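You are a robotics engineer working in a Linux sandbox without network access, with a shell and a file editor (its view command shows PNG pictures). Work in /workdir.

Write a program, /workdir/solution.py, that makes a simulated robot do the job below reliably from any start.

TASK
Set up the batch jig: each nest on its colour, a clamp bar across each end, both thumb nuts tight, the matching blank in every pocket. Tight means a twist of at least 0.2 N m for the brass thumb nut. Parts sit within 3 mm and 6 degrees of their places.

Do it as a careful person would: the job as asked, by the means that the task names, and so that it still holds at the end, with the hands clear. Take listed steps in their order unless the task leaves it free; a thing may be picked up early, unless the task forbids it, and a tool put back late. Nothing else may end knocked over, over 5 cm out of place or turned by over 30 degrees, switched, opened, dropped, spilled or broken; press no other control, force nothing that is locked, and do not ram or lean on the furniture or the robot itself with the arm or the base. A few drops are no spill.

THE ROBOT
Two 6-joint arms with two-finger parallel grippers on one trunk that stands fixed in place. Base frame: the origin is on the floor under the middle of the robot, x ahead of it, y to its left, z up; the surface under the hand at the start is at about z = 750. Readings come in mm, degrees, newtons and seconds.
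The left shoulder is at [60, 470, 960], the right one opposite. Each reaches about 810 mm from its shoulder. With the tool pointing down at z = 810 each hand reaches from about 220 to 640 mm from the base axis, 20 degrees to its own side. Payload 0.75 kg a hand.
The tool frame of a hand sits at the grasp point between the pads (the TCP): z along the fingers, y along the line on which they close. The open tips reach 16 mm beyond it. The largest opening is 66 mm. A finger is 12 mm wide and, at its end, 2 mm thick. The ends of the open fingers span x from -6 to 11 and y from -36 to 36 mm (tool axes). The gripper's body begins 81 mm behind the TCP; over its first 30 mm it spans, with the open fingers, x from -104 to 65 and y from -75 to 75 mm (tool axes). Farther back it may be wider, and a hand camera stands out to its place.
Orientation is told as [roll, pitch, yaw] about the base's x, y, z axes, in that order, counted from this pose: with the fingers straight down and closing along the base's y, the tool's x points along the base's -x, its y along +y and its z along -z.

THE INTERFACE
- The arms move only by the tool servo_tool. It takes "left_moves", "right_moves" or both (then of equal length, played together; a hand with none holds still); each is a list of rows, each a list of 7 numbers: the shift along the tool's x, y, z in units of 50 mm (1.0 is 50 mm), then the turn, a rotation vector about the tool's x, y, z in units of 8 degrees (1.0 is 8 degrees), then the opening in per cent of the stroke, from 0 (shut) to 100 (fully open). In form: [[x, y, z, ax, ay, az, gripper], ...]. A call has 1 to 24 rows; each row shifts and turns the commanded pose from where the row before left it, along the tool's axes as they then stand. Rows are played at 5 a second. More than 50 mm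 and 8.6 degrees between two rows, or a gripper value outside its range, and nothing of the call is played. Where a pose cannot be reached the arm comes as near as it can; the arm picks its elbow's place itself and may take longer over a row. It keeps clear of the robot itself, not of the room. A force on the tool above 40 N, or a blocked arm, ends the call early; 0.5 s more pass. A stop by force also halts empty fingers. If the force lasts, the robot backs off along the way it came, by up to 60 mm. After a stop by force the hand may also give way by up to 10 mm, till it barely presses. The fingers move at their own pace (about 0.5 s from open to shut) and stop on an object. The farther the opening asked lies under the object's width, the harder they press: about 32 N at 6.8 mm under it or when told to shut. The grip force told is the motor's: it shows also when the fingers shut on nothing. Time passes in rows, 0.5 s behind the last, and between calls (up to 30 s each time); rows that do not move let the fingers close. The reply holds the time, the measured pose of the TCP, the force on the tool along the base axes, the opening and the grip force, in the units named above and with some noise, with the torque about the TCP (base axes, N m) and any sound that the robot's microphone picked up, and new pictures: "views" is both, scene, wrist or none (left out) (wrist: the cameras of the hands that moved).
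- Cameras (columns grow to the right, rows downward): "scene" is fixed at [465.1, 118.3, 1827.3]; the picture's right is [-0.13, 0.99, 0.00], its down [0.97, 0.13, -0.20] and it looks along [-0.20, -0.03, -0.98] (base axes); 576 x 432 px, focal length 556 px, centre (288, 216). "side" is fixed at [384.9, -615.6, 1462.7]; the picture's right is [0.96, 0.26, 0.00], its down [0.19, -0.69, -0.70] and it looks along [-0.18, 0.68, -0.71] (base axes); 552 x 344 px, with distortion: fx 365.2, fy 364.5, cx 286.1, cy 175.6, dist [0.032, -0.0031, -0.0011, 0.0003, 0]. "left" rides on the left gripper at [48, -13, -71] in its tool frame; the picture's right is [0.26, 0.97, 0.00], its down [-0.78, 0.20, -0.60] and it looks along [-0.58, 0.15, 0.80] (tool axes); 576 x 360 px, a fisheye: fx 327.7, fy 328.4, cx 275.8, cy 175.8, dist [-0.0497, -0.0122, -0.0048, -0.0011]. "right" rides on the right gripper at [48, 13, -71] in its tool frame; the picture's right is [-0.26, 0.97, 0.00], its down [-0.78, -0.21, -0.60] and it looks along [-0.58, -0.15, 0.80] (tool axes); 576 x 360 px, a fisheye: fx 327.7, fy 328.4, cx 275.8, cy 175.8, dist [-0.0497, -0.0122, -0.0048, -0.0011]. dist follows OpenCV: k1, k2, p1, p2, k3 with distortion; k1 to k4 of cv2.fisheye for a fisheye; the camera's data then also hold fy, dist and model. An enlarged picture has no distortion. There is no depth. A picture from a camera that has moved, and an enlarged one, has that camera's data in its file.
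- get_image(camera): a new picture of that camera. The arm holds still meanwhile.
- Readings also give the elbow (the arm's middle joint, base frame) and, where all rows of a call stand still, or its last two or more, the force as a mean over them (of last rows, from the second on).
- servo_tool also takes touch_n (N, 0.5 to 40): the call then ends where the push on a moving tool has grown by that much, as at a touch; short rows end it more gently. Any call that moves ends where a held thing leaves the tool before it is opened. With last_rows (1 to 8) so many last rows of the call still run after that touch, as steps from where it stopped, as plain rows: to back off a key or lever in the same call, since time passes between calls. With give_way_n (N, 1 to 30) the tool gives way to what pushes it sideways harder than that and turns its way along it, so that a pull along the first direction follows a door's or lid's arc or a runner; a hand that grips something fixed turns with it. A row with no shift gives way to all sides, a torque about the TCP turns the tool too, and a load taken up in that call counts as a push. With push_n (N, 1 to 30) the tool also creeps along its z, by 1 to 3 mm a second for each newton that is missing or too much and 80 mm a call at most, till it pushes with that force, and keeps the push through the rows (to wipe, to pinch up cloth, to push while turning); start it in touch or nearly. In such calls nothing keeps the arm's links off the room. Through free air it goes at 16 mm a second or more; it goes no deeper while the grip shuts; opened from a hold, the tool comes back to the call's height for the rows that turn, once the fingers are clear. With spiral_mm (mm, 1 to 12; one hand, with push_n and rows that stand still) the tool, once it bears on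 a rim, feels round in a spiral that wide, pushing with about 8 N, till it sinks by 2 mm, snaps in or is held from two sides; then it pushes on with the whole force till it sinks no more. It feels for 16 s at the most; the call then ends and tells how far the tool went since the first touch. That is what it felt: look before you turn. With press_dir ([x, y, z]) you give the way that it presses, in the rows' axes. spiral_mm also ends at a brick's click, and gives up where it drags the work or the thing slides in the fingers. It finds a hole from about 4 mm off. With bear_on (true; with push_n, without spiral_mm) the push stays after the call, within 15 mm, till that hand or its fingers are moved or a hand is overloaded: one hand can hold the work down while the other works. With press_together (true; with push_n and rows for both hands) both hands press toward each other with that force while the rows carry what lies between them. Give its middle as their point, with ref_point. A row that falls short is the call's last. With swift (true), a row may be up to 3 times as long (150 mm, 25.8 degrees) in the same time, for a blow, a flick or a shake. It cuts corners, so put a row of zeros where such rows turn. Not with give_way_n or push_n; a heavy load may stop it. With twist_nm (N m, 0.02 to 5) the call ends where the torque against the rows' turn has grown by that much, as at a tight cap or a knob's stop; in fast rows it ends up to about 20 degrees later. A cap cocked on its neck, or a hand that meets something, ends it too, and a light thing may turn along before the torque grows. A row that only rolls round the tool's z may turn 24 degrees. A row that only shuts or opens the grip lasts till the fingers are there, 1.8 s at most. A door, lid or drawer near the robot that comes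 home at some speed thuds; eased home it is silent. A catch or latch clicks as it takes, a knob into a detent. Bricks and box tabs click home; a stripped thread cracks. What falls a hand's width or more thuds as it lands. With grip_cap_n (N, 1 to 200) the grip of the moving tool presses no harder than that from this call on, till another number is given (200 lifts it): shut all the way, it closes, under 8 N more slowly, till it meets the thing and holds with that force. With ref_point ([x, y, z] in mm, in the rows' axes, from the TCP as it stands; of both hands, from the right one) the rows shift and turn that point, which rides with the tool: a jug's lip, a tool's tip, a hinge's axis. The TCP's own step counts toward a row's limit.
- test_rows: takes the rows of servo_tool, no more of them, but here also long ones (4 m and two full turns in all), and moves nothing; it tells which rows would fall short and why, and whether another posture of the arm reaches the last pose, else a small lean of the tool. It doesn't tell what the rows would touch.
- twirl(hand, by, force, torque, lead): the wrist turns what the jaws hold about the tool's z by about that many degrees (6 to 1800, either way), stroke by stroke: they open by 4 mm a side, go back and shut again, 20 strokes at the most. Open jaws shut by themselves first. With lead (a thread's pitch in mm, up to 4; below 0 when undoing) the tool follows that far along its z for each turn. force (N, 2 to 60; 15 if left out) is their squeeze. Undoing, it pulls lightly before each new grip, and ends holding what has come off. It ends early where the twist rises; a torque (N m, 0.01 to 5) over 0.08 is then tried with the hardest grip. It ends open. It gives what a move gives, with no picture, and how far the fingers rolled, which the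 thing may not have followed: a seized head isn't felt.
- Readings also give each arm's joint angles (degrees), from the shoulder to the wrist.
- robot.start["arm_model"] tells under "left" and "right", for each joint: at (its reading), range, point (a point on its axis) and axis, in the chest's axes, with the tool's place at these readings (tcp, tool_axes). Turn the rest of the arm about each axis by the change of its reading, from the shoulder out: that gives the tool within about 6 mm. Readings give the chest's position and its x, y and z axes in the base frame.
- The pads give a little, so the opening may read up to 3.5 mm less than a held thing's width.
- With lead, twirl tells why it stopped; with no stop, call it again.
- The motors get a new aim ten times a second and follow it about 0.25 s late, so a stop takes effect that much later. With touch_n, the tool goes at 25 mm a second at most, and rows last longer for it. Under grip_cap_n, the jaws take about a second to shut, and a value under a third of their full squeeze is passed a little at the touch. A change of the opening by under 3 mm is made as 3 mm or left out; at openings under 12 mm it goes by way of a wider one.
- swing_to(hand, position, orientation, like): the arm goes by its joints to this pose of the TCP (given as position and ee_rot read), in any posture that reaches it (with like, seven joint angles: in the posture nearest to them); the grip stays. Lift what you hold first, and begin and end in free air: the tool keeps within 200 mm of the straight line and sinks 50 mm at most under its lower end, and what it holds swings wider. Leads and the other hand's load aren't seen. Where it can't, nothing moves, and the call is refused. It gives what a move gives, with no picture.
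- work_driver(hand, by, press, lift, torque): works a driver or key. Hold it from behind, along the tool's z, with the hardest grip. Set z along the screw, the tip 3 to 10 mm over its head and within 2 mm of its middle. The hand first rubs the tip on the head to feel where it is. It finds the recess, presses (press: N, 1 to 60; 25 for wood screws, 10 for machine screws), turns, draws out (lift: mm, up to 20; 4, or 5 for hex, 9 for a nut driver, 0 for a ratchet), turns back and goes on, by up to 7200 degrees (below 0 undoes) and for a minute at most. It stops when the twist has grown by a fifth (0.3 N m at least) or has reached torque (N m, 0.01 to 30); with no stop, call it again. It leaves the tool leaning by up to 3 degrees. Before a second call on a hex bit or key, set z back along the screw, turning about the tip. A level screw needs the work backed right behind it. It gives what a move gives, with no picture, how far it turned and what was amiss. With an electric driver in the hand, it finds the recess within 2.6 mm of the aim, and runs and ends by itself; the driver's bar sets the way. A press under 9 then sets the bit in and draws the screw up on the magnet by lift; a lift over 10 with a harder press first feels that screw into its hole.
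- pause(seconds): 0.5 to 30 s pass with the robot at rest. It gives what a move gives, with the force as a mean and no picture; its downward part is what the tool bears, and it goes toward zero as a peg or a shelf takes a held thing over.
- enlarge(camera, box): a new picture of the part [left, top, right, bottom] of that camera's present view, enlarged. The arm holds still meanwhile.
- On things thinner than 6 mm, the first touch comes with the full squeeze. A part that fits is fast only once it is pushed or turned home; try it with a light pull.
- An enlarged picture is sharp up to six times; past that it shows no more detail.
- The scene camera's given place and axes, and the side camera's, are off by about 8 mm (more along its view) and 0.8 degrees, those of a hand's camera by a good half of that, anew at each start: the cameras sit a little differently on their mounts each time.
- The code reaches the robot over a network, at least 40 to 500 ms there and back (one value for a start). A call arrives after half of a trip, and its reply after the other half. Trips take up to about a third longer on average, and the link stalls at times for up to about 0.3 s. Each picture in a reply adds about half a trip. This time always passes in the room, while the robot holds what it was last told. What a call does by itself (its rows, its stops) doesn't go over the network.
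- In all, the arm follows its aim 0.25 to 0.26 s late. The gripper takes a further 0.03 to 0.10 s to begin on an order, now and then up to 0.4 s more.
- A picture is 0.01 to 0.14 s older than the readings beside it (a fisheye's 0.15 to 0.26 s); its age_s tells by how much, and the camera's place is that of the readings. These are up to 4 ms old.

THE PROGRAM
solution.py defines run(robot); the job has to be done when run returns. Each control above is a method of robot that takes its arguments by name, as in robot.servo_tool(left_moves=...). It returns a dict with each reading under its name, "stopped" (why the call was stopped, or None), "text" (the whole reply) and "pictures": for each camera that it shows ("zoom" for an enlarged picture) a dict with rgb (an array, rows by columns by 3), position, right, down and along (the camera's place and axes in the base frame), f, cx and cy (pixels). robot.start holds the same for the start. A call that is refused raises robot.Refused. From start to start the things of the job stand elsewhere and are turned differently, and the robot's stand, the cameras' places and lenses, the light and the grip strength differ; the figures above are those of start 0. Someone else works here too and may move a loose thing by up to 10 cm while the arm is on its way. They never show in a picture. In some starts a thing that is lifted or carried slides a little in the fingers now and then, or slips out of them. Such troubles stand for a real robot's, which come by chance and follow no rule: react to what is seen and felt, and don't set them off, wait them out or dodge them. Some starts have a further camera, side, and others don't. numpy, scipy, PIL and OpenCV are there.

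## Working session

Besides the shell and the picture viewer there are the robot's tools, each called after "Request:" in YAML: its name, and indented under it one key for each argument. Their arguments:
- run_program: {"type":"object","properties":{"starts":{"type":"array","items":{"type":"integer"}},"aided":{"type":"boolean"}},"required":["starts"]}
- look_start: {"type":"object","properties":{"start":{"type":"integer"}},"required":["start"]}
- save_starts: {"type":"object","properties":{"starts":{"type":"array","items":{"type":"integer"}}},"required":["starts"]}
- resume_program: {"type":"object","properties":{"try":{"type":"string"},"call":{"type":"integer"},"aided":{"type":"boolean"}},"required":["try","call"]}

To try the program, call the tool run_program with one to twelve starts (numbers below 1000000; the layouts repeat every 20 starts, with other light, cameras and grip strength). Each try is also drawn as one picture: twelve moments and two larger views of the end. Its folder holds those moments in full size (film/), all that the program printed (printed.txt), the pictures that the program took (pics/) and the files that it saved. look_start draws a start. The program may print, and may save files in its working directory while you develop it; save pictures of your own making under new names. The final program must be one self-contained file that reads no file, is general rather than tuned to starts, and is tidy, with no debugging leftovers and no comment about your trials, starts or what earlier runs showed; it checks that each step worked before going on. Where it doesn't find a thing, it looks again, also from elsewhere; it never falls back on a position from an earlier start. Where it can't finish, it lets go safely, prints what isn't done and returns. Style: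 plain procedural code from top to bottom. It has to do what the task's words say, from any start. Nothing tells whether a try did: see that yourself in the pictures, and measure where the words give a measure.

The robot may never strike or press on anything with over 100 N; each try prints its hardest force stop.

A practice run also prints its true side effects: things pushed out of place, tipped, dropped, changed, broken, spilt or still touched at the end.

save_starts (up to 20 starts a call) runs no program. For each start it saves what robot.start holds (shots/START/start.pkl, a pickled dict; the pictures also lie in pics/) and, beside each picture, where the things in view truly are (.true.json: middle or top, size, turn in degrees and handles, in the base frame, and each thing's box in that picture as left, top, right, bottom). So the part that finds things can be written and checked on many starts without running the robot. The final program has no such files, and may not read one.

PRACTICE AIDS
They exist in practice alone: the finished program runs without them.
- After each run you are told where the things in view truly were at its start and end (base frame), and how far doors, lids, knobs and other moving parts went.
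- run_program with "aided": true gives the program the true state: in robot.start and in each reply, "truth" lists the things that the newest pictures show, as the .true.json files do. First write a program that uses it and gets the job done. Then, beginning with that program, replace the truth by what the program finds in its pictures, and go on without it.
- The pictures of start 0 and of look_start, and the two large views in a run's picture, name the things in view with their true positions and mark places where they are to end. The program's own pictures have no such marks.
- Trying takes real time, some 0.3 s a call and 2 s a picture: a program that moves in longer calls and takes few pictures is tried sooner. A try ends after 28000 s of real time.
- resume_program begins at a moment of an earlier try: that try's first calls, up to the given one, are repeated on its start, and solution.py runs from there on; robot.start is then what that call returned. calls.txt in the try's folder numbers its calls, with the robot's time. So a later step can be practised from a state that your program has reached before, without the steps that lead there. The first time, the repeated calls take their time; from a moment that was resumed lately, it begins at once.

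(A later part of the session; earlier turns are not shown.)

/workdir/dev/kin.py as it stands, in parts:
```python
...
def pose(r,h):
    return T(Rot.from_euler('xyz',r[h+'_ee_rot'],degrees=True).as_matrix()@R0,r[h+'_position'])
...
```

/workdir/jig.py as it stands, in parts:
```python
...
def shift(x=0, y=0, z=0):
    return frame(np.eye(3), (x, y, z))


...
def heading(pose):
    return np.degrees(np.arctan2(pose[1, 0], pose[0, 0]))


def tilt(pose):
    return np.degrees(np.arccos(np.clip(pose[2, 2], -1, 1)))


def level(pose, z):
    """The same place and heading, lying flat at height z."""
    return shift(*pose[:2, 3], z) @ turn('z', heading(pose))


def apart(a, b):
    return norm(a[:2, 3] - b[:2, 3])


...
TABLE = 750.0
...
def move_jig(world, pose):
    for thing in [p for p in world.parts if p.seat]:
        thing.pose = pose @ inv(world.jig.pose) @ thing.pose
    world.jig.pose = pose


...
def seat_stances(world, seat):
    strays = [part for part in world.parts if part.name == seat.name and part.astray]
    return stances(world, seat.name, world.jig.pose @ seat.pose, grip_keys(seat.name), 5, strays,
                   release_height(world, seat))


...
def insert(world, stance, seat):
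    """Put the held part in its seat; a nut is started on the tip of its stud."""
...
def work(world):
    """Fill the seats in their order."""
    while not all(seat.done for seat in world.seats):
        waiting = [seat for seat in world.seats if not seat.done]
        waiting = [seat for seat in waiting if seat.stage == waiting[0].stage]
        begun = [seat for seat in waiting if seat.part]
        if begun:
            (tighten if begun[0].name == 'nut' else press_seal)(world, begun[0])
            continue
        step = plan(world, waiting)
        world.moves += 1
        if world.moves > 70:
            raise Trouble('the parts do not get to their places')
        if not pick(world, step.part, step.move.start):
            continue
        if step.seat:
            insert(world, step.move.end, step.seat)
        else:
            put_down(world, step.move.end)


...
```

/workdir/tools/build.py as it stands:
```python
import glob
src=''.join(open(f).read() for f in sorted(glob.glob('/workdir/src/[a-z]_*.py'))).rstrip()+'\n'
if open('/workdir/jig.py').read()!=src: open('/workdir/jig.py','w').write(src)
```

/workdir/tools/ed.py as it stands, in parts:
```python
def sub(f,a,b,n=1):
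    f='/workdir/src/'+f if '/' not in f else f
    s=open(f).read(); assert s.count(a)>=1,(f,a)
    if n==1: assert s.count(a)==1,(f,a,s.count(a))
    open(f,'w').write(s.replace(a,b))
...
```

```bash
cd /workdir; cat tools/wrap.py; cat dev_solution.py; cat resume.txt; ls tools | tail -30
```

```text
"""Development wrapper: runs jig.py with logging."""
import sys, os, pickle, time, traceback, types, copy, json
import numpy as np, cv2
np.set_printoptions(precision=2, suppress=True, linewidth=200)
SRC = open('/workdir/jig.py').read()
J = types.ModuleType('jig'); sys.modules['jig'] = J
exec(compile(SRC, 'jig.py', 'exec'), J.__dict__)
NAMES={'jig plate':'jig','red nest':'red nest','green nest':'green nest','blue nest':'blue nest','clamp bar':'bar','brass thumb nut':'nut','brass seal':'seal','copper hexagon':'hexagon','aluminium cube':'cube'}
S = types.SimpleNamespace(n=0, last=None, world=None, truth=[], depth=0, calls=[], quiet=0, fits=[], all_fits=[])
OUT = open('log.txt', 'w')
def log(*a, show=False):
    t = '%4d %6.1f %s%s' % (S.n, S.last.get('clock', 0), '  ' * S.depth, ' '.join(str(x) for x in a))
    OUT.write(t + '\n'); OUT.flush()
    if show: print(t)
class Proxy:
    def __init__(s, robot): s._r = robot; s.start = robot.start; s.Refused = robot.Refused
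    def __getattr__(s, name):
        f = getattr(s._r, name)
        def call(**k):
            t0 = time.time()
            try: r = f(**k)
            except s.Refused as e:
                log('REFUSED', name, {a: np.round(b, 1).tolist() if isinstance(b, list) else b for a, b in k.items()}, str(e)[:200]); raise
            S.n += 1; S.last = dict(S.last, **r); r['real'] = time.time() - t0
            if r.get('pictures') and 'truth' in r: S.truth = r['truth']
            S.calls.append((S.n, name, k, {a: b for a, b in r.items() if a != 'pictures'}))
            if r.get('stopped'): log('STOPPED', name, r['stopped'][:160])
            for line in r.get('text', '').split('\n'):
                if 'sound' in line.lower() or 'heard' in line.lower(): log('SOUND', line[:200])
            return r
        return call
def snapshot(world):
    robots = world.robot; world.robot = None
    for a in world.arms: a.robot = None
    first = getattr(world, 'first_view', None); world.first_view = None
    data = pickle.dumps(world); world.first_view = first
    world.robot = robots
    for a in world.arms: a.robot = robots
    return data
def true_near(name, pose):
    c = [t for t in S.truth if NAMES.get(t['name']) == name]
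    if not c: return ''
    t = min(c, key=lambda t: np.hypot(*(np.array(t['centre'][:2]) - pose[:2, 3])))
    return 'true %s z%s yaw %s tilt %s' % (t['centre'][:2], t['foot_top_z'][0], t['yaw'], t['tilt'])
def P(pose): return '%s h%.1f t%.1f' % (pose[:3, 3].round(1), J.heading(pose), J.tilt(pose))
def hook(name, before=None, after=None):
    if not hasattr(J, name): return
    f = getattr(J, name)
    def g(*a, **k):
        n0, t0 = S.n, time.process_time()
        if before:
            m = before(*a, **k)
            if m: log(name, m)
        S.depth += 1
        try: r = f(*a, **k)
        except J.Trouble as e:
            if not getattr(e, 'told', 0): e.told = 1; log('TROUBLE in', name, ':', e)
            raise
        finally: S.depth -= 1
        if after:
            m = after(r, *a, **k)
            if m: log(name, '->', m, '(%d calls %.1fs)' % (S.n - n0, time.process_time() - t0) if S.n - n0 > 8 or time.process_time() - t0 > 1.5 else '')
        return r
    setattr(J, name, g)
os.makedirs('views', exist_ok=True); os.makedirs('ck', exist_ok=True)
def save_view(r, arm=None, *a, **k):
    if S.world is None: return
    if isinstance(arm, Proxy): arm = None
    pic = S.last['pictures']; pic = dict(pic[list(pic)[0]] if len(pic) == 1 or not hasattr(arm, 'name') else pic[arm.name])
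    if not hasattr(arm, 'name'): pic = dict(rgb=np.clip(r.rgb, 0, 255).astype(np.uint8), scene=dict(vars(r), rgb=None, clear=None))
    pic['rgb'] = cv2.imencode('.png', pic['rgb'])[1]
    pickle.dump(dict(pic=pic, arm=getattr(arm, 'name', None), world=snapshot(S.world), truth=S.truth, pose=r.pose), open('views/%04d.pkl' % S.n, 'wb'))
def checkpoint(world, *a, **k):
    S.world = world
    open('ck/%04d.pkl' % S.n, 'wb').write(snapshot(world))
    return ' '
def lean_of(st): return '%s%s q %s' % (st.key, ' cant' if abs(st.take - st.grip).max() > .01 else '', st.joints.round())
def install():
    hook('hand_view', after=save_view); hook('scene_view', after=save_view)
    hook('survey', checkpoint, lambda r, w: 'jig %s %s\n' % (P(w.jig.pose), true_near('jig', w.jig.pose)) + '\n'.join('      %s %s' % (p.name, P(p.pose)) for p in w.parts if not p.seat))
    hook('calibrate', after=lambda r, w, a: '%s off %s base %s mount %s' % (a.name, a.offsets, a.base, J.to_six(np.linalg.inv(a.drawn_mount) @ a.mount)))
    hook('adjust_arm', after=lambda r, *a: str(r))
    hook('look_closer', after=lambda r, w, s, *a: '%s %s' % (s, ['%s %.2f %s' % (f.name, f.score, f.pose[:2, 3].round()) for f in r if f.score > .5]))
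    hook('plan', checkpoint, lambda r, *a: '%s %s cost %.2f | %s' % (r.part.name, 'SEAT %s' % r.seat.pose[:2, 3] if r.seat else 'STAGE %s' % P(r.move.end.pose), r.cost, lean_of(r.move.end)))
    hook('pick', lambda w, p, st: '%s %s %s' % (p.name, P(st.pose), lean_of(st)), lambda r, w, p, st: '%s gap %.1f' % (r, st.arm.gap))
    hook('locate', after=lambda r, w, a, p, *x: '%s %s %s' % (r, P(p.pose), true_near(p.name, p.pose)))
    hook('approach', after=lambda r, a, pose, *x, **k: 'miss %s' % J.to_six(np.linalg.inv(pose) @ J.tool_pose(a)))
    def lo(a, pose): S.xy = J.tool_pose(a)[:2, 3]
    hook('lower', lo, lambda r, a, pose: 'short %.2f drift %s F %s' % (r, J.tool_pose(a)[:2, 3] - S.xy, S.last[a.name + '_wrist_force']))
    def mh(w, a, v, *x): S.hold = a.hold; S.taken = a.taken; S.fits = []
    hook('measure_hold', mh, lambda r, w, a, v, *x: 'change %s share %s gap %.1f %s' % (J.to_six(np.linalg.inv(S.hold) @ a.hold), ('%.2f' % S.fits[0] if S.fits else 'HIDDEN') + (' SLID %.2f' % max(S.fits) if S.taken is not a.taken else ''), a.gap, true_near(a.held.name, J.tool_pose(a) @ a.hold)))
    J.print = lambda *a: log('PRINT', *a)
    f0 = J.fit
    def fit(*a, **k):
        S.fit = f0(*a, **k); S.fits.append(S.fit.share); S.all_fits = S.all_fits[-3:] + [S.fit]; return S.fit
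    J.fit = fit
    hook('find_jig', after=lambda r, w, v, reach, *x: 'reach %s share %.2f n %d moved %s' % (reach, r.share, r.count, J.to_six(np.linalg.inv(w.jig.pose) @ r.pose)) if all(a.calibrated for a in w.arms) else '')
    hook('sideways', after=lambda r, a, tool: '%.2f %s' % (r, J.to_six(np.linalg.inv(tool @ a.hold) @ J.tool_pose(a) @ a.hold)))
    hook('seat_sighting', after=lambda r, v, seat, pose, *x: '%s score %.2f share %.2f lie %s %s %s' % (seat.name, r.score, r.share, J.to_six(r.lie), 'IN' if r.seat else 'OUT', true_near(seat.name, pose)))
    hook('insert', lambda *a: ' ', lambda r, *a: 'done'); hook('put_down', lambda *a: ' ', lambda r, *a: 'done')
    hook('tighten', checkpoint, lambda r, *a: 'done'); hook('inspect', checkpoint); hook('set_aside', lambda *a: ' ')
    hook('free_rolls', after=lambda r, w, st, n: '%s %s' % (r, lean_of(st)))
    def st(a): return 'q5 %.0f M %.2f at %s gap %.1f F %s' % (a.joints[5], -a.moment @ J.tool_pose(a)[:3, 2], J.tool_pose(a)[:3, 3].round(1), a.gap, S.last[a.name + '_wrist_force'])
    hook('take_nut', after=lambda r, a, goal, roll: st(a) + ' off %s' % (J.tool_pose(a) - J.tool_pose(a, goal))[:3, 3])
    hook('play_rows', after=lambda r, a, rows, **k: st(a) + ' ' + str(k) + ' ' + S.last['text'][:0] if k else '')
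    hook('feel_for_pocket', after=lambda r, a, tool: 'moved %s' % (r - tool)[:3, 3])
    hook('twist_home', after=lambda r, a: S.last['text'][:160].replace('\n', ' '))
    hook('push_in', after=lambda r, a, seat, tool: '%s z %.1f' % (r < 5, J.tool_pose(a)[2, 3] - tool[2, 3]))
    def sn(r, a, seat, tool, lean): return '%s lean %s off %s %s' % (r, lean, (J.tool_pose(a) - tool)[:3, 3], true_near('nut', S.world.jig.pose @ seat.pose))
    def rs(a, h): S.z0 = J.tool_pose(a)[2, 3]
    hook('rise', rs, lambda r, a, h: 'PULL %.2f F %s' % (J.tool_pose(a)[2, 3] - S.z0, S.last[a.name + '_wrist_force']) if h == 5 else '')
    hook('start_nut', after=sn); hook('press_seal', checkpoint, lambda r, *a: 'done')
    hook('hover_over', after=lambda r, *a: lean_of(r))
    hook('glide', after=lambda r, a, way: '%d rows, off %s gap %.1f' % (len(way), (a.joints - way[-1]).round(1), a.gap))
    def tv(w, a, q, *x): S.glided = S.n; S.q0 = a.joints; S.ng = sum(c[1] == 'servo_tool' for c in S.calls)
    hook('travel', tv, lambda r, w, a, q, *x: 'NO GLIDE %s %s -> %s' % (a.held.name, S.q0.round(), q.round()) if a.held and S.ng == sum(c[1] == 'servo_tool' for c in S.calls) else '')
    hook('wrench', after=lambda r, a: '%.2f' % r)
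    hook('swing', after=lambda r, a, q: st(a) if sys._getframe(2).f_code.co_name in ('wrench', 'start_nut') else '')
def run(robot):
    open('jig_copy.txt', 'w').write(SRC)
    S.last = robot.start; S.truth = robot.start.get('truth', []); install(); t0 = time.time(); p = Proxy(robot)
    try:
        if robot.start['clock'] > 1:
            path = open('/workdir/resume.txt').read().strip(); S.n = int(os.path.basename(path)[:4])
            w = pickle.load(open(path, 'rb')); w.robot = p; S.world = w
            for a in w.arms: a.robot = p
            d = pickle.load(open(sorted(__import__('glob').glob(os.path.dirname(path) + '/../views/*.pkl'))[0], 'rb'))
            w.first_view = types.SimpleNamespace(rgb=cv2.imdecode(d['pic']['rgb'], 1).astype(np.float32))
            keep = J.tidy_up, J.survey
            def once(world): J.tidy_up, J.survey = keep
            if w.jig: J.tidy_up, J.survey = (lambda *a: None), once
            J.finish(w)
        else: J.run(p)
    except Exception:
        log(traceback.format_exc()[-1500:]); print('CRASH', traceback.format_exc()[-150:])
    finally:
        w = S.world
        log('END done %s/16 real %.0fs cpu %.0fs' % (sum(s.done for s in w.seats) if w else 0, time.time() - t0, time.process_time()), show=True)
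        pickle.dump(S.calls, open('calls.pkl', 'wb'))
import sys
sys.path.insert(0, '/workdir/tools')
from wrap import run
/workdir/runs/043_start614/ck/0258.pkl
an87.py
an88.py
an89.py
an9.py
an90.py
an91.py
an92.py
an93.py
an94.py
an95.py
an96.py
an97.py
an98.py
an99.py
build.py
calls.py
common.py
dv.py
ed.py
ends.py
endstate.py
fixpk.py
layouts.py
meas.py
mont.py
plot.py
seg.sh
sheet.py
times.py
wrap.py
```

```bash
cd /workdir; cat tools/dv.py | head -60; ls runs/043_start612/ck; grep -n "def hand_points" -B2 -A28 src/d_arms.py; grep -n "KINDS = " -B22 -A28 src/b_shapes.py; grep -n "MAP_CELL" src/d_arms.py | head -3
```

```text
import sys,glob,pickle,json,time; sys.path.insert(0,'/workdir'); sys.path.insert(0,'/workdir/tools')
exec(open('/workdir/tools/build.py').read())
import jig as J
from jig import *
from PIL import Image
np.set_printoptions(precision=2,suppress=True,linewidth=200)
NAMES={'jig plate':'jig','red nest':'red nest','green nest':'green nest','blue nest':'blue nest','clamp bar':'bar','brass thumb nut':'nut','brass seal':'seal','copper hexagon':'hexagon','aluminium cube':'cube'}
def true_things(L):
    return [(NAMES[t['name']],shift(*t['centre'][:2],t['foot_top_z'][0])@turn('z',t['yaw'])) for t in L if t['name'] in NAMES]
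def stitched(o):
    d=o['scene']['pictures']['scene']; big=dict(d); H,W=d['rgb'].shape[:2]
    rgb=cv2.resize(d['rgb'],None,fx=3,fy=3,interpolation=cv2.INTER_CUBIC)
    for t in o['tiles']:
        k=3*d['f']/t['f']
        A=np.array([[k,0,3*d['cx']-.5-k*(t['cx']-.5)],[0,k,3*d['cy']-.5-k*(t['cy']-.5)]])
        cv2.warpAffine(t['rgb'],A,(3*W,3*H),rgb,borderMode=cv2.BORDER_TRANSPARENT)
    big.update(rgb=rgb,f=3*d['f'],cx=3*d['cx'],cy=3*d['cy']); big.pop('fy',None)
    return make_view(big)
def load_survey(s):
    o=pickle.load(open(glob.glob(f'/workdir/runs/02[01]_start{s}/survey.pkl')[0],'rb'))
    return o,stitched(o),true_things(o['scene']['truth'])
def draw(view,items,scale=2,screens=(),box=None):
    im=cv2.resize(np.clip(view.rgb,0,255).astype(np.uint8),None,fx=scale,fy=scale,interpolation=cv2.INTER_CUBIC)
    for model,col in items:
        P,*_=visible_edges(view,model,list(screens))
        for u in (project(view,P)+.5)*scale-.5: cv2.circle(im,(int(u[0]*16),int(u[1]*16)),12,col,-1,cv2.LINE_AA,4)
    if box is not None: im=im[int(box[1]*scale):int(box[3]*scale),int(box[0]*scale):int(box[2]*scale)]
    return im
def sheet(ims,cols,out='/workdir/view/a.png'):
    h=max(i.shape[0] for i in ims); w=max(i.shape[1] for i in ims); M=np.zeros((h*((len(ims)+cols-1)//cols),w*cols,3),np.uint8)
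    for k,i in enumerate(ims): M[h*(k//cols):h*(k//cols)+i.shape[0],w*(k%cols):w*(k%cols)+i.shape[1]]=i
    Image.fromarray(M).save(out)
def label(im,t):
    im=np.ascontiguousarray(im); cv2.putText(im,t,(3,12),0,.42,(0,0,0),3); cv2.putText(im,t,(3,12),0,.42,(255,255,0),1); return im
def rundir(run):
    import os
    return f'/workdir/runs/{run}' if os.path.isdir(f'/workdir/runs/{run}') else glob.glob(f'/workdir/runs/{run}*')[0]
def load_view(run,n):
    d=pickle.load(open(rundir(run)+'/views/%04d.pkl'%n,'rb'))
    pic=dict(d['pic']); pic['rgb']=cv2.imdecode(pic['rgb'],1); w=pickle.loads(d['world'])
    if 'scene' in pic: v=Record(**dict(pic['scene'],rgb=pic['rgb'].astype(np.float32),clear=np.pad(np.ones(np.array(pic['rgb'].shape[:2])-6,np.uint8),3)))
    else: v=make_view(pic,d['pose'])
    arm=next((a for a in w.arms if a.name==d['arm']),None)
    return v,w,arm,d['truth']
def views_of(run): return sorted(int(f[-8:-4]) for f in glob.glob(rundir(run)+'/views/*.pkl'))
def boxof(v,model,m=25):
    u=project(v,outline_points(model)); lo=np.maximum(u.min(0)-m,0); hi=np.minimum(u.max(0)+m,v.rgb.shape[1::-1]); return [*lo,*hi]
0004.pkl
0068.pkl
0108.pkl
0129.pkl
0147.pkl
0168.pkl
0191.pkl
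0210.pkl
0232.pkl
0251.pkl
0267.pkl
0282.pkl
0314.pkl
0344.pkl
0366.pkl
0399.pkl
0436.pkl
0457.pkl
0494.pkl
0544.pkl
0585.pkl
0644.pkl
0667.pkl
0703.pkl
0728.pkl
0763.pkl
0783.pkl
0818.pkl
0845.pkl
0877.pkl
0921.pkl
0959.pkl
1006.pkl
1039.pkl
1094.pkl
91-    for x, y in itertools.product((-PIN, PIN), ROWS.values()):
92-        top, tip = (39, 4.6) if y else (STUD, 6.4)
93-        rings = [layer(polygon(12, d) + [x, y], z) for d, z in ((8, PLATE), (8, top - 3), (tip, top))]
94-        solids.append(solid(np.vstack(rings), step=6))
95-    paint = [patches(colour, (-104, -97, -72, 72, 97, 104), (y - 4, y + 4), PLATE)
96-             for colour, y in ROWS.items()]
97-    return kind(solids, paint, 360, PLATE)
98-
99-
100-def nut_kind():
101-    head = [layer(circle(d), z) for d, z in ((26.3, 9), (26.3, 19.5), (24.1, 21))]
102-    solids = [solid(np.vstack(head), 1.2, [circle(8.85)], fillet=0),
103-              prism(circle(16), 0, 9, marks=[circle(8.85)], face=-1)]
104-    return kind(solids, [('brass', layer(circle(14), 21))], 0, 21, 26, 10,
105-                fallen=[tipped(90, 15, 13), tipped(180, 10.5, 10.5), tipped(61.5, 10.5, 12)])
106-
107-
108-TABLE = 750.0
109-PLATE, STUD = 14.0, 42.0                    # heights over the table
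110-PIN, POCKETS = 84.0, (-47.0, 0.0, 47.0)     # places along a nest
111-ROWS = {'red': -45.0, 'green': 45.0, 'blue': 0.0}
112-BLANKS = {'seal': 'red', 'hexagon': 'green', 'cube': 'blue'}
113:KINDS = {
114-    'jig': jig_kind(),
115-    'red nest': nest_kind('red', circle(28)),
116-    'green nest': nest_kind('green', hexagon(25.6)),
117-    'blue nest': nest_kind('blue', rectangle(25, 25)),
118-    'bar': kind([prism(rectangle(118, 18), 0, 10,
119-                       marks=[circle(9.4) + [y, 0] for y in ROWS.values()])],
120-                [patches('black', (-33, -22, -12, 12, 22, 33), (-4, 0, 4), 5)],
121-                180, 10, 18, 1.5, (0, -22, -40), on_edge(18)),
122-    'nut': nut_kind(),
123-    'seal': blank_kind('brass', circle(27), 0, 27, [tipped(90, 12, 13.5)]),
124-    'hexagon': blank_kind('copper', hexagon(24.6), 60, 24.6, [tipped(90, 12, 12.3) @ turn('z', 30)]),
125-    'cube': blank_kind('steel', rectangle(24, 24), 90, 24),
126-}
127-LONG = {'red nest': 47, 'green nest': 47, 'blue nest': 47, 'bar': 45}       # from hole to hole
128-
129-
130-def bodies(name, pose):
131-    return [(pose, body) for body in KINDS[name].solids]
132-
133-
134-def middle(name, pose):
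135-    return apply(pose, np.array([0, 0, KINDS[name].height / 2]))
136-
137-
138-def alike(name, pose):
139-    """The poses in which a part looks and fits the same."""
140-    ends = [pose]
141-    if tilt(pose) > 45 and name != 'nut':
179:MAP_CORNER, MAP_CELLS, MAP_CELL = np.array([0.0, -900]), (450, 900), 2.0
195:    heights = np.full(MAP_CELLS, TABLE, np.float32)
198:        heights[int((edge + behind + 10 * world.doubt - MAP_CORNER[0]) / MAP_CELL):] = TABLE + height
```

```bash
cd /workdir; grep -n "def hand_points" -B22 -A18 jig.py | head -70; grep -n "def nest_kind" -A12 jig.py; cat > tools/an102.py <<'EOF'
from dv import *
for ck in ['043_start612/ck/0108','043_start612/ck/0251','043_start612/ck/0282']:
    w=pickle.load(open('/workdir/runs/%s.pkl'%ck,'rb'))
    seat=[s for s in w.seats if s.name=='red nest'][0]
    print(ck,'doubt',w.doubt,'jig',w.jig.pose[:3,3],'tilt %.2f'%tilt(w.jig.pose),'head %.1f'%heading(w.jig.pose),'n',len(seat_stances(w,seat)))
    print('   loose',[(p.name,p.pose[:2,3].round()) for p in w.parts if not p.seat and apart(p.pose,w.jig.pose)<200])
    old=w.jig.pose
    move_jig(w,level(old,TABLE)); print('   level n',len(seat_stances(w,seat)))
    for dx,dy in ((.5,0),(0,.5),(1,0),(0,1),(-.5,0),(0,-.5),(1,1)):
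        move_jig(w,shift(dx,dy)@old); print('   shift',dx,dy,len(seat_stances(w,seat)),end='')
    print()
EOF
cd tools && python an102.py
```

```text
242-    knuckle = np.array([[x, y, z] for x, z in profile for y in (4.5, 21 - (z + 30) / 3)], float)
243-    return [solid(wedge, 1.5, fillet=0), solid(knuckle, 5, fillet=0)]
244-
245-
246-FINGER = finger_solids()
247-PAD = 3.2       # the middle of the finger tips along the tool's x
248-HOUSING = np.vstack([solid(np.array(list(itertools.product(*box)), float), 8).edges[:, :3] for box in (
249-    ((-28, 28), (-76, 76), (-99, -79)), ((40, 66), (-23, 23), (-100, -72)),
250-    ((-110, -68), (-21, 21), (-138, -97)), ((-36, 36), (-36, 36), (-230, -99)))])
251-
252-
253-def fingers(tool, gap):
254-    return [(tool @ np.diag([1, side, 1, 1]) @ shift(y=gap / 2), body)
255-            for side in (1, -1) for body in FINGER]
256-
257-
258-def outline_points(model):
259-    return np.vstack([apply(pose, np.vstack([body.corners, body.edges[::2, :3]]))
260-                      for pose, body in model])
261-
262-
263-@functools.lru_cache
264:def hand_points(gap):
265-    return np.vstack([outline_points(fingers(np.eye(4), gap)), HOUSING])
266-
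267-
268-# ---------------------------------------------------------------- pictures
269-
270-SWELL = 0.4    # pixels
271-
272-
273-def make_view(picture, pose=None):
274-    """A picture with its lens and its camera's pose; clear marks the pixels that may be used."""
275-    if pose is None:
276-        pose = frame(np.array([picture['right'], picture['down'], picture['along']]).T,
277-                     picture['position'])
278-    rgb = cv2.GaussianBlur(np.asarray(picture['rgb'], np.float32), (0, 0), 0.6)
279-    return Record(rgb=rgb, pose=pose, clear=np.pad(np.ones(np.array(rgb.shape[:2]) - 6, np.uint8), 3),
280-                  centre=np.array([picture['cx'], picture['cy']]) - 0.5,
281-                  focal=np.array([picture['f'], picture.get('fy', picture['f'])]),
282-                  fisheye=picture['dist'] if picture.get('model') == 'fisheye' else None)
152:def nest_kind(colour, pocket):
153-    marks = [pocket + [x, 0] for x in POCKETS] + [circle(9) + [x, 0] for x in (-PIN, PIN)]
154-    return kind([prism(rectangle(196, 41), 0, 10, marks=marks)],
155-                [patches(colour, (-70, -23.5, 23.5, 70), (-14, -7, 0, 7, 14), 5)],
156-                180, 10, 41, 1.5, (0, -24, -45, -70), on_edge(41))
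157-
158-
159-def blank_kind(colour, outline, symmetry, width, fallen=()):
160-    spots = np.linspace(-6, 6, 5)
161-    return kind([prism(outline, 0, 24, step=1.2)], [patches(colour, spots, spots, 24)],
162-                symmetry, 24, width, 12, fallen=fallen)
163-
164-
043_start612/ck/0108 doubt 0 jig [304.69 134.72 750.04] tilt 0.78 head -88.2 n 0
   loose [('cube', array([383., -34.])), ('cube', array([336., -49.])), ('hexagon', array([283., -19.]))]
   level n 77
   shift 0.5 0 0   shift 0 0.5 0   shift 1 0 0   shift 0 1 0   shift -0.5 0 0   shift 0 -0.5 0   shift 1 1 0
043_start612/ck/0251 doubt 0 jig [304.69 134.72 750.04] tilt 0.78 head -88.2 n 0
   loose []
   level n 77
   shift 0.5 0 0   shift 0 0.5 0   shift 1 0 0   shift 0 1 0   shift -0.5 0 0   shift 0 -0.5 0   shift 1 1 0
043_start612/ck/0282 doubt 0.3 jig [304.83 135.7  750.  ] tilt 0.00 head -88.2 n 77
   loose []
   level n 77
   shift 0.5 0 77   shift 0 0.5 77   shift 1 0 77   shift 0 1 77   shift -0.5 0 77   shift 0 -0.5 77   shift 1 1 77
```

```bash
cd /workdir; python - <<'EOF'
import sys; sys.path.insert(0,'tools')
from ed import sub
sub('src/j_job.py','''    while not all(seat.done for seat in world.seats):
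        waiting = [seat''','''    while not all(seat.done for seat in world.seats):
        move_jig(world, level(world.jig.pose, TABLE))
        waiting = [seat''')
EOF
grep -n "def work" -A6 src/*.py; python tools/build.py; awk 'length>120' jig.py; python -c "import jig"; grep -n "def level" -A5 jig.py; cp dev_solution.py solution.py
```

```text
src/j_job.py:3:def work(world):
src/j_job.py-4-    """Fill the seats in their order."""
src/j_job.py-5-    while not all(seat.done for seat in world.seats):
src/j_job.py-6-        move_jig(world, level(world.jig.pose, TABLE))
src/j_job.py-7-        waiting = [seat for seat in world.seats if not seat.done]
src/j_job.py-8-        waiting = [seat for seat in waiting if seat.stage == waiting[0].stage]
src/j_job.py-9-        begun = [seat for seat in waiting if seat.part]
65:def level(pose, z):
66-    """The same place and heading, lying flat at height z."""
67-    return shift(*pose[:2, 3], z) @ turn('z', heading(pose))
68-
69-
70-def apart(a, b):
--
784:def level_way(arm, first, last):
785-    """Postures, a small step apart, that take a part straight and level from one posture to
786-    the other; none if the arm cannot follow that line."""
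787-    start, end = tool_pose(arm, first), tool_pose(arm, last)
788-    for spin in heading(end @ inv(start)) + np.array([0, 360, -360]):
789-        shares = np.linspace(0, 1, 2 + int(max(norm((end - start)[:3, 3]) / 24, abs(spin) / 7)))
```

Request:
run_program:
  starts: [706,712,714,717,705,719]
  aided: false

```text
start 706: the program ran to its end; ended at 1417 s after 1108 calls; force stops 0; side effects: none; picture: runs/045_start706/film.png
truly, at the start (base frame, mm): jig plate middle [469.0, 116.0, 771.0], turned 2.0 degrees; red nest middle [455.0, 335.0, 755.0], turned -7.0 degrees; brass seal middle [418.0, -68.0, 762.0], turned -79.0 degrees; brass seal middle [385.0, -340.0, 762.0], turned 84.0 degrees; brass seal middle [561.0, -76.0, 762.0], turned -124.0 degrees; blue nest middle [444.0, 431.0, 755.0], turned 2.0 degrees; aluminium cube middle [410.0, -113.0, 762.0], turned -178.0 degrees; aluminium cube middle [361.0, -89.0, 762.0], turned 17.0 degrees; aluminium cube middle [556.0, -12.0, 762.0], turned -40.0 degrees; green nest middle [457.0, 237.0, 755.0], turned 1.0 degrees; copper hexagon middle [443.0, -178.0, 762.0], turned -109.0 degrees; copper hexagon middle [492.0, -118.0, 762.0], turned 67.0 degrees; copper hexagon middle [523.0, -183.0, 762.0], turned -118.0 degrees; clamp bar middle [418.0, -255.0, 755.0], turned -10.0 degrees; clamp bar middle [550.0, -397.0, 755.0], turned -122.0 degrees; brass thumb nut middle [356.0, -192.0, 760.0], turned -21.0 degrees
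truly, at the end (base frame, mm): jig plate middle [469.0, 115.0, 771.0], turned 2.0 degrees; red nest middle [470.0, 70.0, 769.0], turned 2.0 degrees; brass seal middle [517.0, 72.0, 777.0], turned -47.0 degrees; brass seal middle [470.0, 70.0, 776.0], turned -21.0 degrees; brass seal middle [423.0, 68.0, 776.0], turned -129.0 degrees; blue nest middle [468.0, 115.0, 769.0], turned 2.0 degrees; aluminium cube middle [468.0, 115.0, 776.0], turned 92.0 degrees; aluminium cube middle [515.0, 116.0, 776.0], turned 91.0 degrees; aluminium cube middle [421.0, 113.0, 776.0], turned 92.0 degrees; green nest middle [467.0, 160.0, 769.0], turned 2.0 degrees; copper hexagon middle [466.0, 160.0, 776.0], turned -57.0 degrees; copper hexagon middle [420.0, 158.0, 776.0], turned 62.0 degrees; copper hexagon middle [514.0, 162.0, 776.0], turned -118.0 degrees; clamp bar middle [552.0, 119.0, 779.0], turned 92.0 degrees; clamp bar middle [384.0, 112.0, 779.0], turned -88.0 degrees; brass thumb nut middle [553.0, 118.0, 794.0], turned 47.0 degrees
1108 1417.0 END done 16/16 real 2475s cpu 64s

start 712: the program ran to its end; ended at 738 s after 522 calls; force stops 0; side effects: jig bar0 is still touched; picture: runs/045_start712/film.png
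truly, at the start (base frame, mm): jig plate middle [313.0, 148.0, 771.0], turned -88.0 degrees; red nest middle [320.0, 375.0, 755.0], turned -2.0 degrees; brass seal middle [206.0, -155.0, 762.0], turned -154.0 degrees; brass seal middle [392.0, -138.0, 762.0], turned -176.0 degrees; brass seal middle [227.0, -257.0, 762.0], turned 129.0 degrees; blue nest middle [320.0, 447.0, 755.0], turned 4.0 degrees; aluminium cube middle [391.0, -22.0, 762.0], turned -9.0 degrees; aluminium cube middle [345.0, -36.0, 762.0], turned 109.0 degrees; aluminium cube middle [224.0, -50.0, 762.0], turned -29.0 degrees; green nest middle [320.0, 312.0, 755.0], turned 0.0 degrees; copper hexagon middle [299.0, -76.0, 762.0], turned -84.0 degrees; copper hexagon middle [292.0, -7.0, 762.0], turned -66.0 degrees; copper hexagon middle [378.0, -87.0, 762.0], turned 149.0 degrees; clamp bar middle [358.0, -184.0, 755.0], turned 3.0 degrees; clamp bar middle [355.0, -249.0, 755.0], turned 150.0 degrees; brass thumb nut middle [293.0, -127.0, 760.0], turned 175.0 degrees
truly, at the end (base frame, mm): jig plate middle [313.0, 148.0, 771.0], turned -88.0 degrees; red nest middle [268.0, 147.0, 769.0], turned -88.0 degrees; brass seal middle [206.0, -155.0, 762.0], turned -154.0 degrees; brass seal middle [392.0, -138.0, 762.0], turned -176.0 degrees; brass seal middle [227.0, -257.0, 762.0], turned 129.0 degrees; blue nest middle [313.0, 149.0, 769.0], turned -88.0 degrees; aluminium cube middle [391.0, -22.0, 762.0], turned -9.0 degrees; aluminium cube middle [345.0, -36.0, 762.0], turned 109.0 degrees; aluminium cube middle [224.0, -50.0, 762.0], turned -29.0 degrees; green nest middle [358.0, 150.0, 769.0], turned -88.0 degrees; copper hexagon middle [299.0, -76.0, 762.0], turned -84.0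 degrees; copper hexagon middle [292.0, -7.0, 762.0], turned -66.0 degrees; copper hexagon middle [378.0, -87.0, 762.0], turned 149.0 degrees; clamp bar middle [196.0, -543.0, 1048.0], turned -31.0 degrees; clamp bar middle [315.0, 64.0, 779.0], turned -178.0 degrees; brass thumb nut middle [293.0, -127.0, 760.0], turned 175.0 degrees
 502  737.5 END done 4/16 real 1020s cpu 74s

start 714: the program ran to its end; ended at 1112 s after 883 calls; force stops 0; side effects: none; picture: runs/045_start714/film.png
truly, at the start (base frame, mm): jig plate middle [340.0, 190.0, 771.0], turned -90.0 degrees; red nest middle [311.0, 439.0, 755.0], turned -2.0 degrees; brass seal middle [228.0, 231.0, 762.0], turned -12.0 degrees; brass seal middle [254.0, -27.0, 762.0], turned 107.0 degrees; brass seal middle [306.0, 40.0, 762.0], turned 171.0 degrees; blue nest middle [322.0, 523.0, 755.0], turned -2.0 degrees; aluminium cube middle [386.0, -262.0, 762.0], turned -56.0 degrees; aluminium cube middle [213.0, 104.0, 762.0], turned -40.0 degrees; aluminium cube middle [235.0, 34.0, 762.0], turned -155.0 degrees; green nest middle [301.0, 363.0, 755.0], turned 0.0 degrees; copper hexagon middle [382.0, -160.0, 762.0], turned -1.0 degrees; copper hexagon middle [225.0, -83.0, 762.0], turned 17.0 degrees; copper hexagon middle [391.0, -10.0, 762.0], turned 33.0 degrees; clamp bar middle [327.0, -91.0, 755.0], turned 106.0 degrees; clamp bar middle [222.0, -247.0, 755.0], turned -76.0 degrees; brass thumb nut middle [332.0, -229.0, 760.0], turned 87.0 degrees
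truly, at the end (base frame, mm): jig plate middle [340.0, 190.0, 771.0], turned -90.0 degrees; red nest middle [295.0, 189.0, 769.0], turned -90.0 degrees; brass seal middle [295.0, 142.0, 776.0], turned -25.0 degrees; brass seal middle [295.0, 236.0, 776.0], turned 118.0 degrees; brass seal middle [295.0, 189.0, 776.0], turned 92.0 degrees; blue nest middle [340.0, 190.0, 769.0], turned -90.0 degrees; aluminium cube middle [340.0, 143.0, 776.0], turned 89.0 degrees; aluminium cube middle [340.0, 190.0, 776.0], turned 0.0 degrees; aluminium cube middle [340.0, 236.0, 776.0], turned -90.0 degrees; green nest middle [385.0, 189.0, 769.0], turned -90.0 degrees; copper hexagon middle [385.0, 142.0, 776.0], turned -30.0 degrees; copper hexagon middle [385.0, 189.0, 776.0], turned -31.0 degrees; copper hexagon middle [385.0, 236.0, 776.0], turned -151.0 degrees; clamp bar middle [340.0, 274.0, 779.0], turned 0.0 degrees; clamp bar middle [340.0, 106.0, 779.0], turned 0.0 degrees; brass thumb nut middle [340.0, 106.0, 794.0], turned 177.0 degrees
 883 1112.0 END done 16/16 real 2037s cpu 46s

start 717: the program ran to its end; ended at 1147 s after 872 calls; force stops 0; side effects: none; picture: runs/045_start717/film.png
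truly, at the start (base frame, mm): jig plate middle [363.0, 38.0, 771.0], turned -3.0 degrees; red nest middle [354.0, 273.0, 755.0], turned 0.0 degrees; brass seal middle [361.0, -95.0, 762.0], turned 108.0 degrees; brass seal middle [419.0, -183.0, 762.0], turned 104.0 degrees; brass seal middle [352.0, -219.0, 762.0], turned 81.0 degrees; blue nest middle [380.0, 366.0, 755.0], turned 1.0 degrees; aluminium cube middle [291.0, -78.0, 762.0], turned -28.0 degrees; aluminium cube middle [300.0, -359.0, 762.0], turned -4.0 degrees; aluminium cube middle [452.0, -124.0, 762.0], turned -35.0 degrees; green nest middle [365.0, 167.0, 755.0], turned -2.0 degrees; copper hexagon middle [281.0, -216.0, 762.0], turned 117.0 degrees; copper hexagon middle [291.0, -152.0, 762.0], turned 96.0 degrees; copper hexagon middle [312.0, -298.0, 762.0], turned 104.0 degrees; clamp bar middle [414.0, -270.0, 755.0], turned 8.0 degrees; clamp bar middle [310.0, -419.0, 755.0], turned -14.0 degrees; brass thumb nut middle [260.0, -274.0, 760.0], turned -144.0 degrees
truly, at the end (base frame, mm): jig plate middle [363.0, 38.0, 771.0], turned -3.0 degrees; red nest middle [360.0, -8.0, 769.0], turned -3.0 degrees; brass seal middle [360.0, -7.0, 776.0], turned 132.0 degrees; brass seal middle [407.0, -10.0, 776.0], turned -133.0 degrees; brass seal middle [313.0, -5.0, 776.0], turned 103.0 degrees; blue nest middle [363.0, 37.0, 769.0], turned -3.0 degrees; aluminium cube middle [411.0, 35.0, 776.0], turned -3.0 degrees; aluminium cube middle [364.0, 38.0, 776.0], turned 176.0 degrees; aluminium cube middle [317.0, 40.0, 776.0], turned -93.0 degrees; green nest middle [366.0, 83.0, 769.0], turned -3.0 degrees; copper hexagon middle [319.0, 86.0, 776.0], turned -3.0 degrees; copper hexagon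 middle [412.0, 80.0, 776.0], turned -3.0 degrees; copper hexagon middle [365.0, 83.0, 776.0], turned -3.0 degrees; clamp bar middle [447.0, 33.0, 779.0], turned -93.0 degrees; clamp bar middle [279.0, 42.0, 779.0], turned 87.0 degrees; brass thumb nut middle [279.0, 43.0, 794.0], turned 170.0 degrees
 872 1147.4 END done 16/16 real 2204s cpu 50s

start 705: the program ran to its end; ended at 1750 s after 1170 calls; force stops 0; side effects: none; picture: runs/045_start705/film.png
truly, at the start (base frame, mm): jig plate middle [540.0, 40.0, 771.0], turned -90.0 degrees; red nest middle [528.0, 290.0, 755.0], turned 1.0 degrees; brass seal middle [546.0, -190.0, 762.0], turned 145.0 degrees; brass seal middle [416.0, 142.0, 762.0], turned -108.0 degrees; brass seal middle [467.0, -176.0, 762.0], turned 37.0 degrees; blue nest middle [502.0, 377.0, 755.0], turned 176.0 degrees; aluminium cube middle [415.0, -17.0, 762.0], turned -13.0 degrees; aluminium cube middle [439.0, -274.0, 762.0], turned -36.0 degrees; aluminium cube middle [413.0, 57.0, 762.0], turned -11.0 degrees; green nest middle [511.0, 209.0, 755.0], turned -1.0 degrees; copper hexagon middle [583.0, -486.0, 762.0], turned 24.0 degrees; copper hexagon middle [398.0, -95.0, 762.0], turned 166.0 degrees; copper hexagon middle [494.0, -246.0, 762.0], turned -3.0 degrees; clamp bar middle [526.0, -332.0, 755.0], turned -5.0 degrees; clamp bar middle [465.0, -388.0, 755.0], turned -179.0 degrees; brass thumb nut middle [414.0, -174.0, 760.0], turned -156.0 degrees
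truly, at the end (base frame, mm): jig plate middle [539.0, 40.0, 771.0], turned -90.0 degrees; red nest middle [495.0, 40.0, 769.0], turned 90.0 degrees; brass seal middle [495.0, -7.0, 776.0], turned 173.0 degrees; brass seal middle [495.0, 87.0, 776.0], turned -111.0 degrees; brass seal middle [495.0, 40.0, 776.0], turned -43.0 degrees; blue nest middle [540.0, 40.0, 769.0], turned -90.0 degrees; aluminium cube middle [540.0, 86.0, 776.0], turned 0.0 degrees; aluminium cube middle [539.0, -7.0, 776.0], turned -90.0 degrees; aluminium cube middle [539.0, 39.0, 776.0], turned 90.0 degrees; green nest middle [585.0, 40.0, 769.0], turned -90.0 degrees; copper hexagon middle [585.0, -7.0, 776.0], turned -30.0 degrees; copper hexagon middle [585.0, 86.0, 776.0], turned -150.0 degrees; copper hexagon middle [585.0, 40.0, 776.0], turned -30.0 degrees; clamp bar middle [540.0, 124.0, 779.0], turned 180.0 degrees; clamp bar middle [540.0, -44.0, 779.0], turned 0.0 degrees; brass thumb nut middle [539.0, -44.0, 794.0], turned 141.0 degrees
1168 1749.6 END done 16/16 real 3098s cpu 58s

start 719: the program ran to its end; ended at 1195 s after 900 calls; force stops 0; side effects: none; picture: runs/045_start719/film.png
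truly, at the start (base frame, mm): jig plate middle [490.0, -10.0, 771.0], turned -90.0 degrees; red nest middle [442.0, 235.0, 755.0], turned 4.0 degrees; brass seal middle [362.0, -44.0, 762.0], turned -93.0 degrees; brass seal middle [403.0, -365.0, 762.0], turned -108.0 degrees; brass seal middle [499.0, -528.0, 762.0], turned 42.0 degrees; blue nest middle [458.0, 321.0, 755.0], turned 6.0 degrees; aluminium cube middle [347.0, 72.0, 762.0], turned 130.0 degrees; aluminium cube middle [427.0, -199.0, 762.0], turned -32.0 degrees; aluminium cube middle [364.0, -218.0, 762.0], turned 3.0 degrees; green nest middle [462.0, 163.0, 755.0], turned -1.0 degrees; copper hexagon middle [367.0, -438.0, 762.0], turned 172.0 degrees; copper hexagon middle [449.0, -272.0, 762.0], turned -14.0 degrees; copper hexagon middle [541.0, -195.0, 762.0], turned 100.0 degrees; clamp bar middle [510.0, -347.0, 755.0], turned -5.0 degrees; clamp bar middle [512.0, -389.0, 755.0], turned -4.0 degrees; brass thumb nut middle [375.0, -148.0, 760.0], turned -62.0 degrees
truly, at the end (base frame, mm): jig plate middle [490.0, -10.0, 771.0], turned -90.0 degrees; red nest middle [445.0, -10.0, 769.0], turned 90.0 degrees; brass seal middle [445.0, 37.0, 776.0], turned -85.0 degrees; brass seal middle [445.0, -57.0, 776.0], turned -69.0 degrees; brass seal middle [445.0, -10.0, 776.0], turned 157.0 degrees; blue nest middle [490.0, -11.0, 769.0], turned 90.0 degrees; aluminium cube middle [490.0, 36.0, 776.0], turned 90.0 degrees; aluminium cube middle [489.0, -11.0, 776.0], turned 180.0 degrees; aluminium cube middle [490.0, -58.0, 776.0], turned 0.0 degrees; green nest middle [535.0, -10.0, 769.0], turned -90.0 degrees; copper hexagon middle [535.0, -11.0, 776.0], turned 89.0 degrees;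 copper hexagon middle [536.0, 37.0, 776.0], turned -150.0 degrees; copper hexagon middle [535.0, -57.0, 776.0], turned 89.0 degrees; clamp bar middle [490.0, 74.0, 779.0], turned 180.0 degrees; clamp bar middle [490.0, -94.0, 779.0], turned 0.0 degrees; brass thumb nut middle [490.0, 74.0, 794.0], turned 58.0 degrees
 899 1195.2 END done 16/16 real 2227s cpu 50s
```

```bash
cd /workdir; cp dev/jig_041.py solution.py; grep -n "TROUBLE\|PRINT\|REFUSED\|SOUND\|STOPPED" runs/045_start712/log.txt | cut -c1-260 | head -80
```

```text
102: 179  253.2   TROUBLE in pick : something is in the way of the fingers at the bar
103: 179  253.2 PRINT Looking again: something is in the way of the fingers at the bar
152: 237  331.5       REFUSED swing_to {'hand': 'right', 'position': [253.2, -98.3, 762.9], 'orientation': [1.5, -0.1, -86.2], 'like': [63.2, 32.5, 0.0, 104.3, -2.0, 42.6, 150.8]} it found no way there; nothing moved
153: 237  331.5       TROUBLE in swing : a move was refused: it found no way there; nothing moved
154: 237  331.5 PRINT Looking again: a move was refused: it found no way there; nothing moved
161: 246  347.9         REFUSED swing_to {'hand': 'right', 'position': [247.5, -99.0, 762.9], 'orientation': [-1.3, -0.3, 79.3], 'like': [63.8, 32.0, 0.0, 105.2, -1.8, 42.1, -14.2]} it found no way there; nothing moved
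162: 246  347.9         TROUBLE in swing : a move was refused: it found no way there; nothing moved
163: 246  347.9 PRINT While tidying up: a move was refused: it found no way there; nothing moved
185: 266  379.8         REFUSED swing_to {'hand': 'right', 'position': [248.0, -98.9, 763.0], 'orientation': [-1.5, -0.3, 78.9], 'like': [63.8, 32.1, 0.0, 105.1, -2.0, 42.1, -13.6]} it found no way there; nothing moved
186: 266  379.8         TROUBLE in swing : a move was refused: it found no way there; nothing moved
187: 266  379.8 PRINT Looking again: a move was refused: it found no way there; nothing moved
194: 274  390.4         REFUSED swing_to {'hand': 'right', 'position': [250.8, -100.0, 763.3], 'orientation': [-1.3, -0.4, 78.8], 'like': [63.3, 32.0, 0.0, 105.1, -1.8, 42.1, -14.2]} it found no way there; nothing moved
195: 274  390.4         TROUBLE in swing : a move was refused: it found no way there; nothing moved
196: 274  390.4 PRINT While tidying up: a move was refused: it found no way there; nothing moved
218: 294  422.1         REFUSED swing_to {'hand': 'right', 'position': [248.2, -98.8, 763.3], 'orientation': [-1.6, -0.4, 79.0], 'like': [63.8, 32.0, 0.0, 105.2, -2.1, 42.0, -13.6]} it found no way there; nothing moved
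219: 294  422.1         TROUBLE in swing : a move was refused: it found no way there; nothing moved
220: 294  422.1 PRINT Looking again: a move was refused: it found no way there; nothing moved
227: 302  432.8         REFUSED swing_to {'hand': 'right', 'position': [247.3, -98.4, 763.1], 'orientation': [-1.4, -0.5, 78.8], 'like': [63.8, 32.0, 0.0, 105.2, -1.8, 41.9, -13.6]} it found no way there; nothing moved
228: 302  432.8         TROUBLE in swing : a move was refused: it found no way there; nothing moved
229: 302  432.8 PRINT While tidying up: a move was refused: it found no way there; nothing moved
251: 322  464.3         REFUSED swing_to {'hand': 'right', 'position': [247.6, -98.4, 763.2], 'orientation': [-1.4, -0.5, 78.8], 'like': [63.8, 32.0, 0.0, 105.2, -1.8, 42.0, -13.7]} it found no way there; nothing moved
252: 322  464.3         TROUBLE in swing : a move was refused: it found no way there; nothing moved
253: 322  464.3 PRINT Looking again: a move was refused: it found no way there; nothing moved
260: 330  474.9         REFUSED swing_to {'hand': 'right', 'position': [251.3, -100.4, 763.1], 'orientation': [-1.6, -0.4, 78.5], 'like': [63.3, 32.0, 0.0, 105.2, -2.1, 42.0, -13.6]} it found no way there; nothing moved
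261: 330  474.9         TROUBLE in swing : a move was refused: it found no way there; nothing moved
262: 330  474.9 PRINT While tidying up: a move was refused: it found no way there; nothing moved
284: 350  506.6         REFUSED swing_to {'hand': 'right', 'position': [248.2, -98.7, 763.2], 'orientation': [-1.5, -0.4, 79.0], 'like': [63.8, 32.0, 0.0, 105.1, -2.1, 42.1, -13.7]} it found no way there; nothing moved
285: 350  506.6         TROUBLE in swing : a move was refused: it found no way there; nothing moved
286: 350  506.6 PRINT Looking again: a move was refused: it found no way there; nothing moved
293: 358  517.2         REFUSED swing_to {'hand': 'right', 'position': [251.3, -100.3, 763.1], 'orientation': [-1.5, -0.4, 78.5], 'like': [63.3, 32.1, 0.0, 105.1, -2.0, 42.1, -13.8]} it found no way there; nothing moved
294: 358  517.2         TROUBLE in swing : a move was refused: it found no way there; nothing moved
295: 358  517.2 PRINT While tidying up: a move was refused: it found no way there; nothing moved
317: 378  548.7         REFUSED swing_to {'hand': 'right', 'position': [248.8, -98.1, 763.9], 'orientation': [-1.6, -0.5, 78.9], 'like': [63.8, 32.0, 0.0, 105.1, -2.2, 42.0, -13.5]} it found no way there; nothing moved
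318: 378  548.7         TROUBLE in swing : a move was refused: it found no way there; nothing moved
319: 378  548.7 PRINT Looking again: a move was refused: it found no way there; nothing moved
326: 386  559.3         REFUSED swing_to {'hand': 'right', 'position': [250.5, -100.0, 763.3], 'orientation': [-1.4, -0.4, 79.0], 'like': [63.4, 32.0, 0.0, 105.2, -1.9, 42.0, -14.3]} it found no way there; nothing moved
327: 386  559.3         TROUBLE in swing : a move was refused: it found no way there; nothing moved
328: 386  559.3 PRINT While tidying up: a move was refused: it found no way there; nothing moved
350: 406  590.9         REFUSED swing_to {'hand': 'right', 'position': [248.1, -98.8, 763.4], 'orientation': [-1.6, -0.3, 78.9], 'like': [63.8, 32.0, 0.0, 105.2, -2.2, 42.1, -13.5]} it found no way there; nothing moved
351: 406  590.9         TROUBLE in swing : a move was refused: it found no way there; nothing moved
352: 406  590.9 PRINT Looking again: a move was refused: it found no way there; nothing moved
359: 414  601.7         REFUSED swing_to {'hand': 'right', 'position': [250.6, -100.1, 763.4], 'orientation': [-1.4, -0.4, 78.2], 'like': [63.3, 32.0, 0.0, 105.2, -1.9, 42.1, -13.5]} it found no way there; nothing moved
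360: 414  601.7         TROUBLE in swing : a move was refused: it found no way there; nothing moved
361: 414  601.7 PRINT While tidying up: a move was refused: it found no way there; nothing moved
383: 434  633.3         REFUSED swing_to {'hand': 'right', 'position': [247.9, -98.7, 763.2], 'orientation': [-1.6, -0.4, 78.9], 'like': [63.9, 32.0, 0.0, 105.2, -2.2, 42.1, -13.5]} it found no way there; nothing moved
384: 434  633.3         TROUBLE in swing : a move was refused: it found no way there; nothing moved
385: 434  633.3 PRINT Looking again: a move was refused: it found no way there; nothing moved
392: 442  644.0         REFUSED swing_to {'hand': 'right', 'position': [250.5, -100.0, 763.3], 'orientation': [-1.4, -0.4, 78.8], 'like': [63.3, 32.0, 0.0, 105.1, -1.8, 42.1, -14.2]} it found no way there; nothing moved
393: 442  644.0         TROUBLE in swing : a move was refused: it found no way there; nothing moved
394: 442  644.0 PRINT While tidying up: a move was refused: it found no way there; nothing moved
416: 462  675.6         REFUSED swing_to {'hand': 'right', 'position': [248.1, -98.6, 763.2], 'orientation': [-1.6, -0.3, 79.5], 'like': [63.8, 32.1, 0.0, 105.0, -2.2, 42.2, -14.0]} it found no way there; nothing moved
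417: 462  675.6         TROUBLE in swing : a move was refused: it found no way there; nothing moved
418: 462  675.6 PRINT Looking again: a move was refused: it found no way there; nothing moved
425: 470  686.3         REFUSED swing_to {'hand': 'right', 'position': [250.7, -100.1, 763.1], 'orientation': [-1.4, -0.4, 78.7], 'like': [63.3, 32.1, 0.0, 105.1, -1.8, 42.1, -14.0]} it found no way there; nothing moved
426: 470  686.3         TROUBLE in swing : a move was refused: it found no way there; nothing moved
427: 470  686.3 PRINT While tidying up: a move was refused: it found no way there; nothing moved
449: 490  717.8         REFUSED swing_to {'hand': 'right', 'position': [248.2, -98.8, 763.0], 'orientation': [-1.5, -0.4, 78.8], 'like': [63.8, 32.0, 0.0, 105.2, -2.1, 42.0, -13.4]} it found no way there; nothing moved
450: 490  717.8         TROUBLE in swing : a move was refused: it found no way there; nothing moved
451: 490  717.8 PRINT Looking again: a move was refused: it found no way there; nothing moved
458: 498  728.5         REFUSED swing_to {'hand': 'right', 'position': [247.3, -98.6, 762.9], 'orientation': [-1.4, -0.3, 78.9], 'like': [63.9, 32.1, 0.0, 105.1, -1.9, 42.2, -13.6]} it found no way there; nothing moved
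459: 498  728.5         TROUBLE in swing : a move was refused: it found no way there; nothing moved
460: 498  728.5 PRINT While tidying up: a move was refused: it found no way there; nothing moved
462: 502  737.5 PRINT Not done: bar, nut, nut, seal, seal, seal, hexagon, hexagon, hexagon, cube, cube, cube
```

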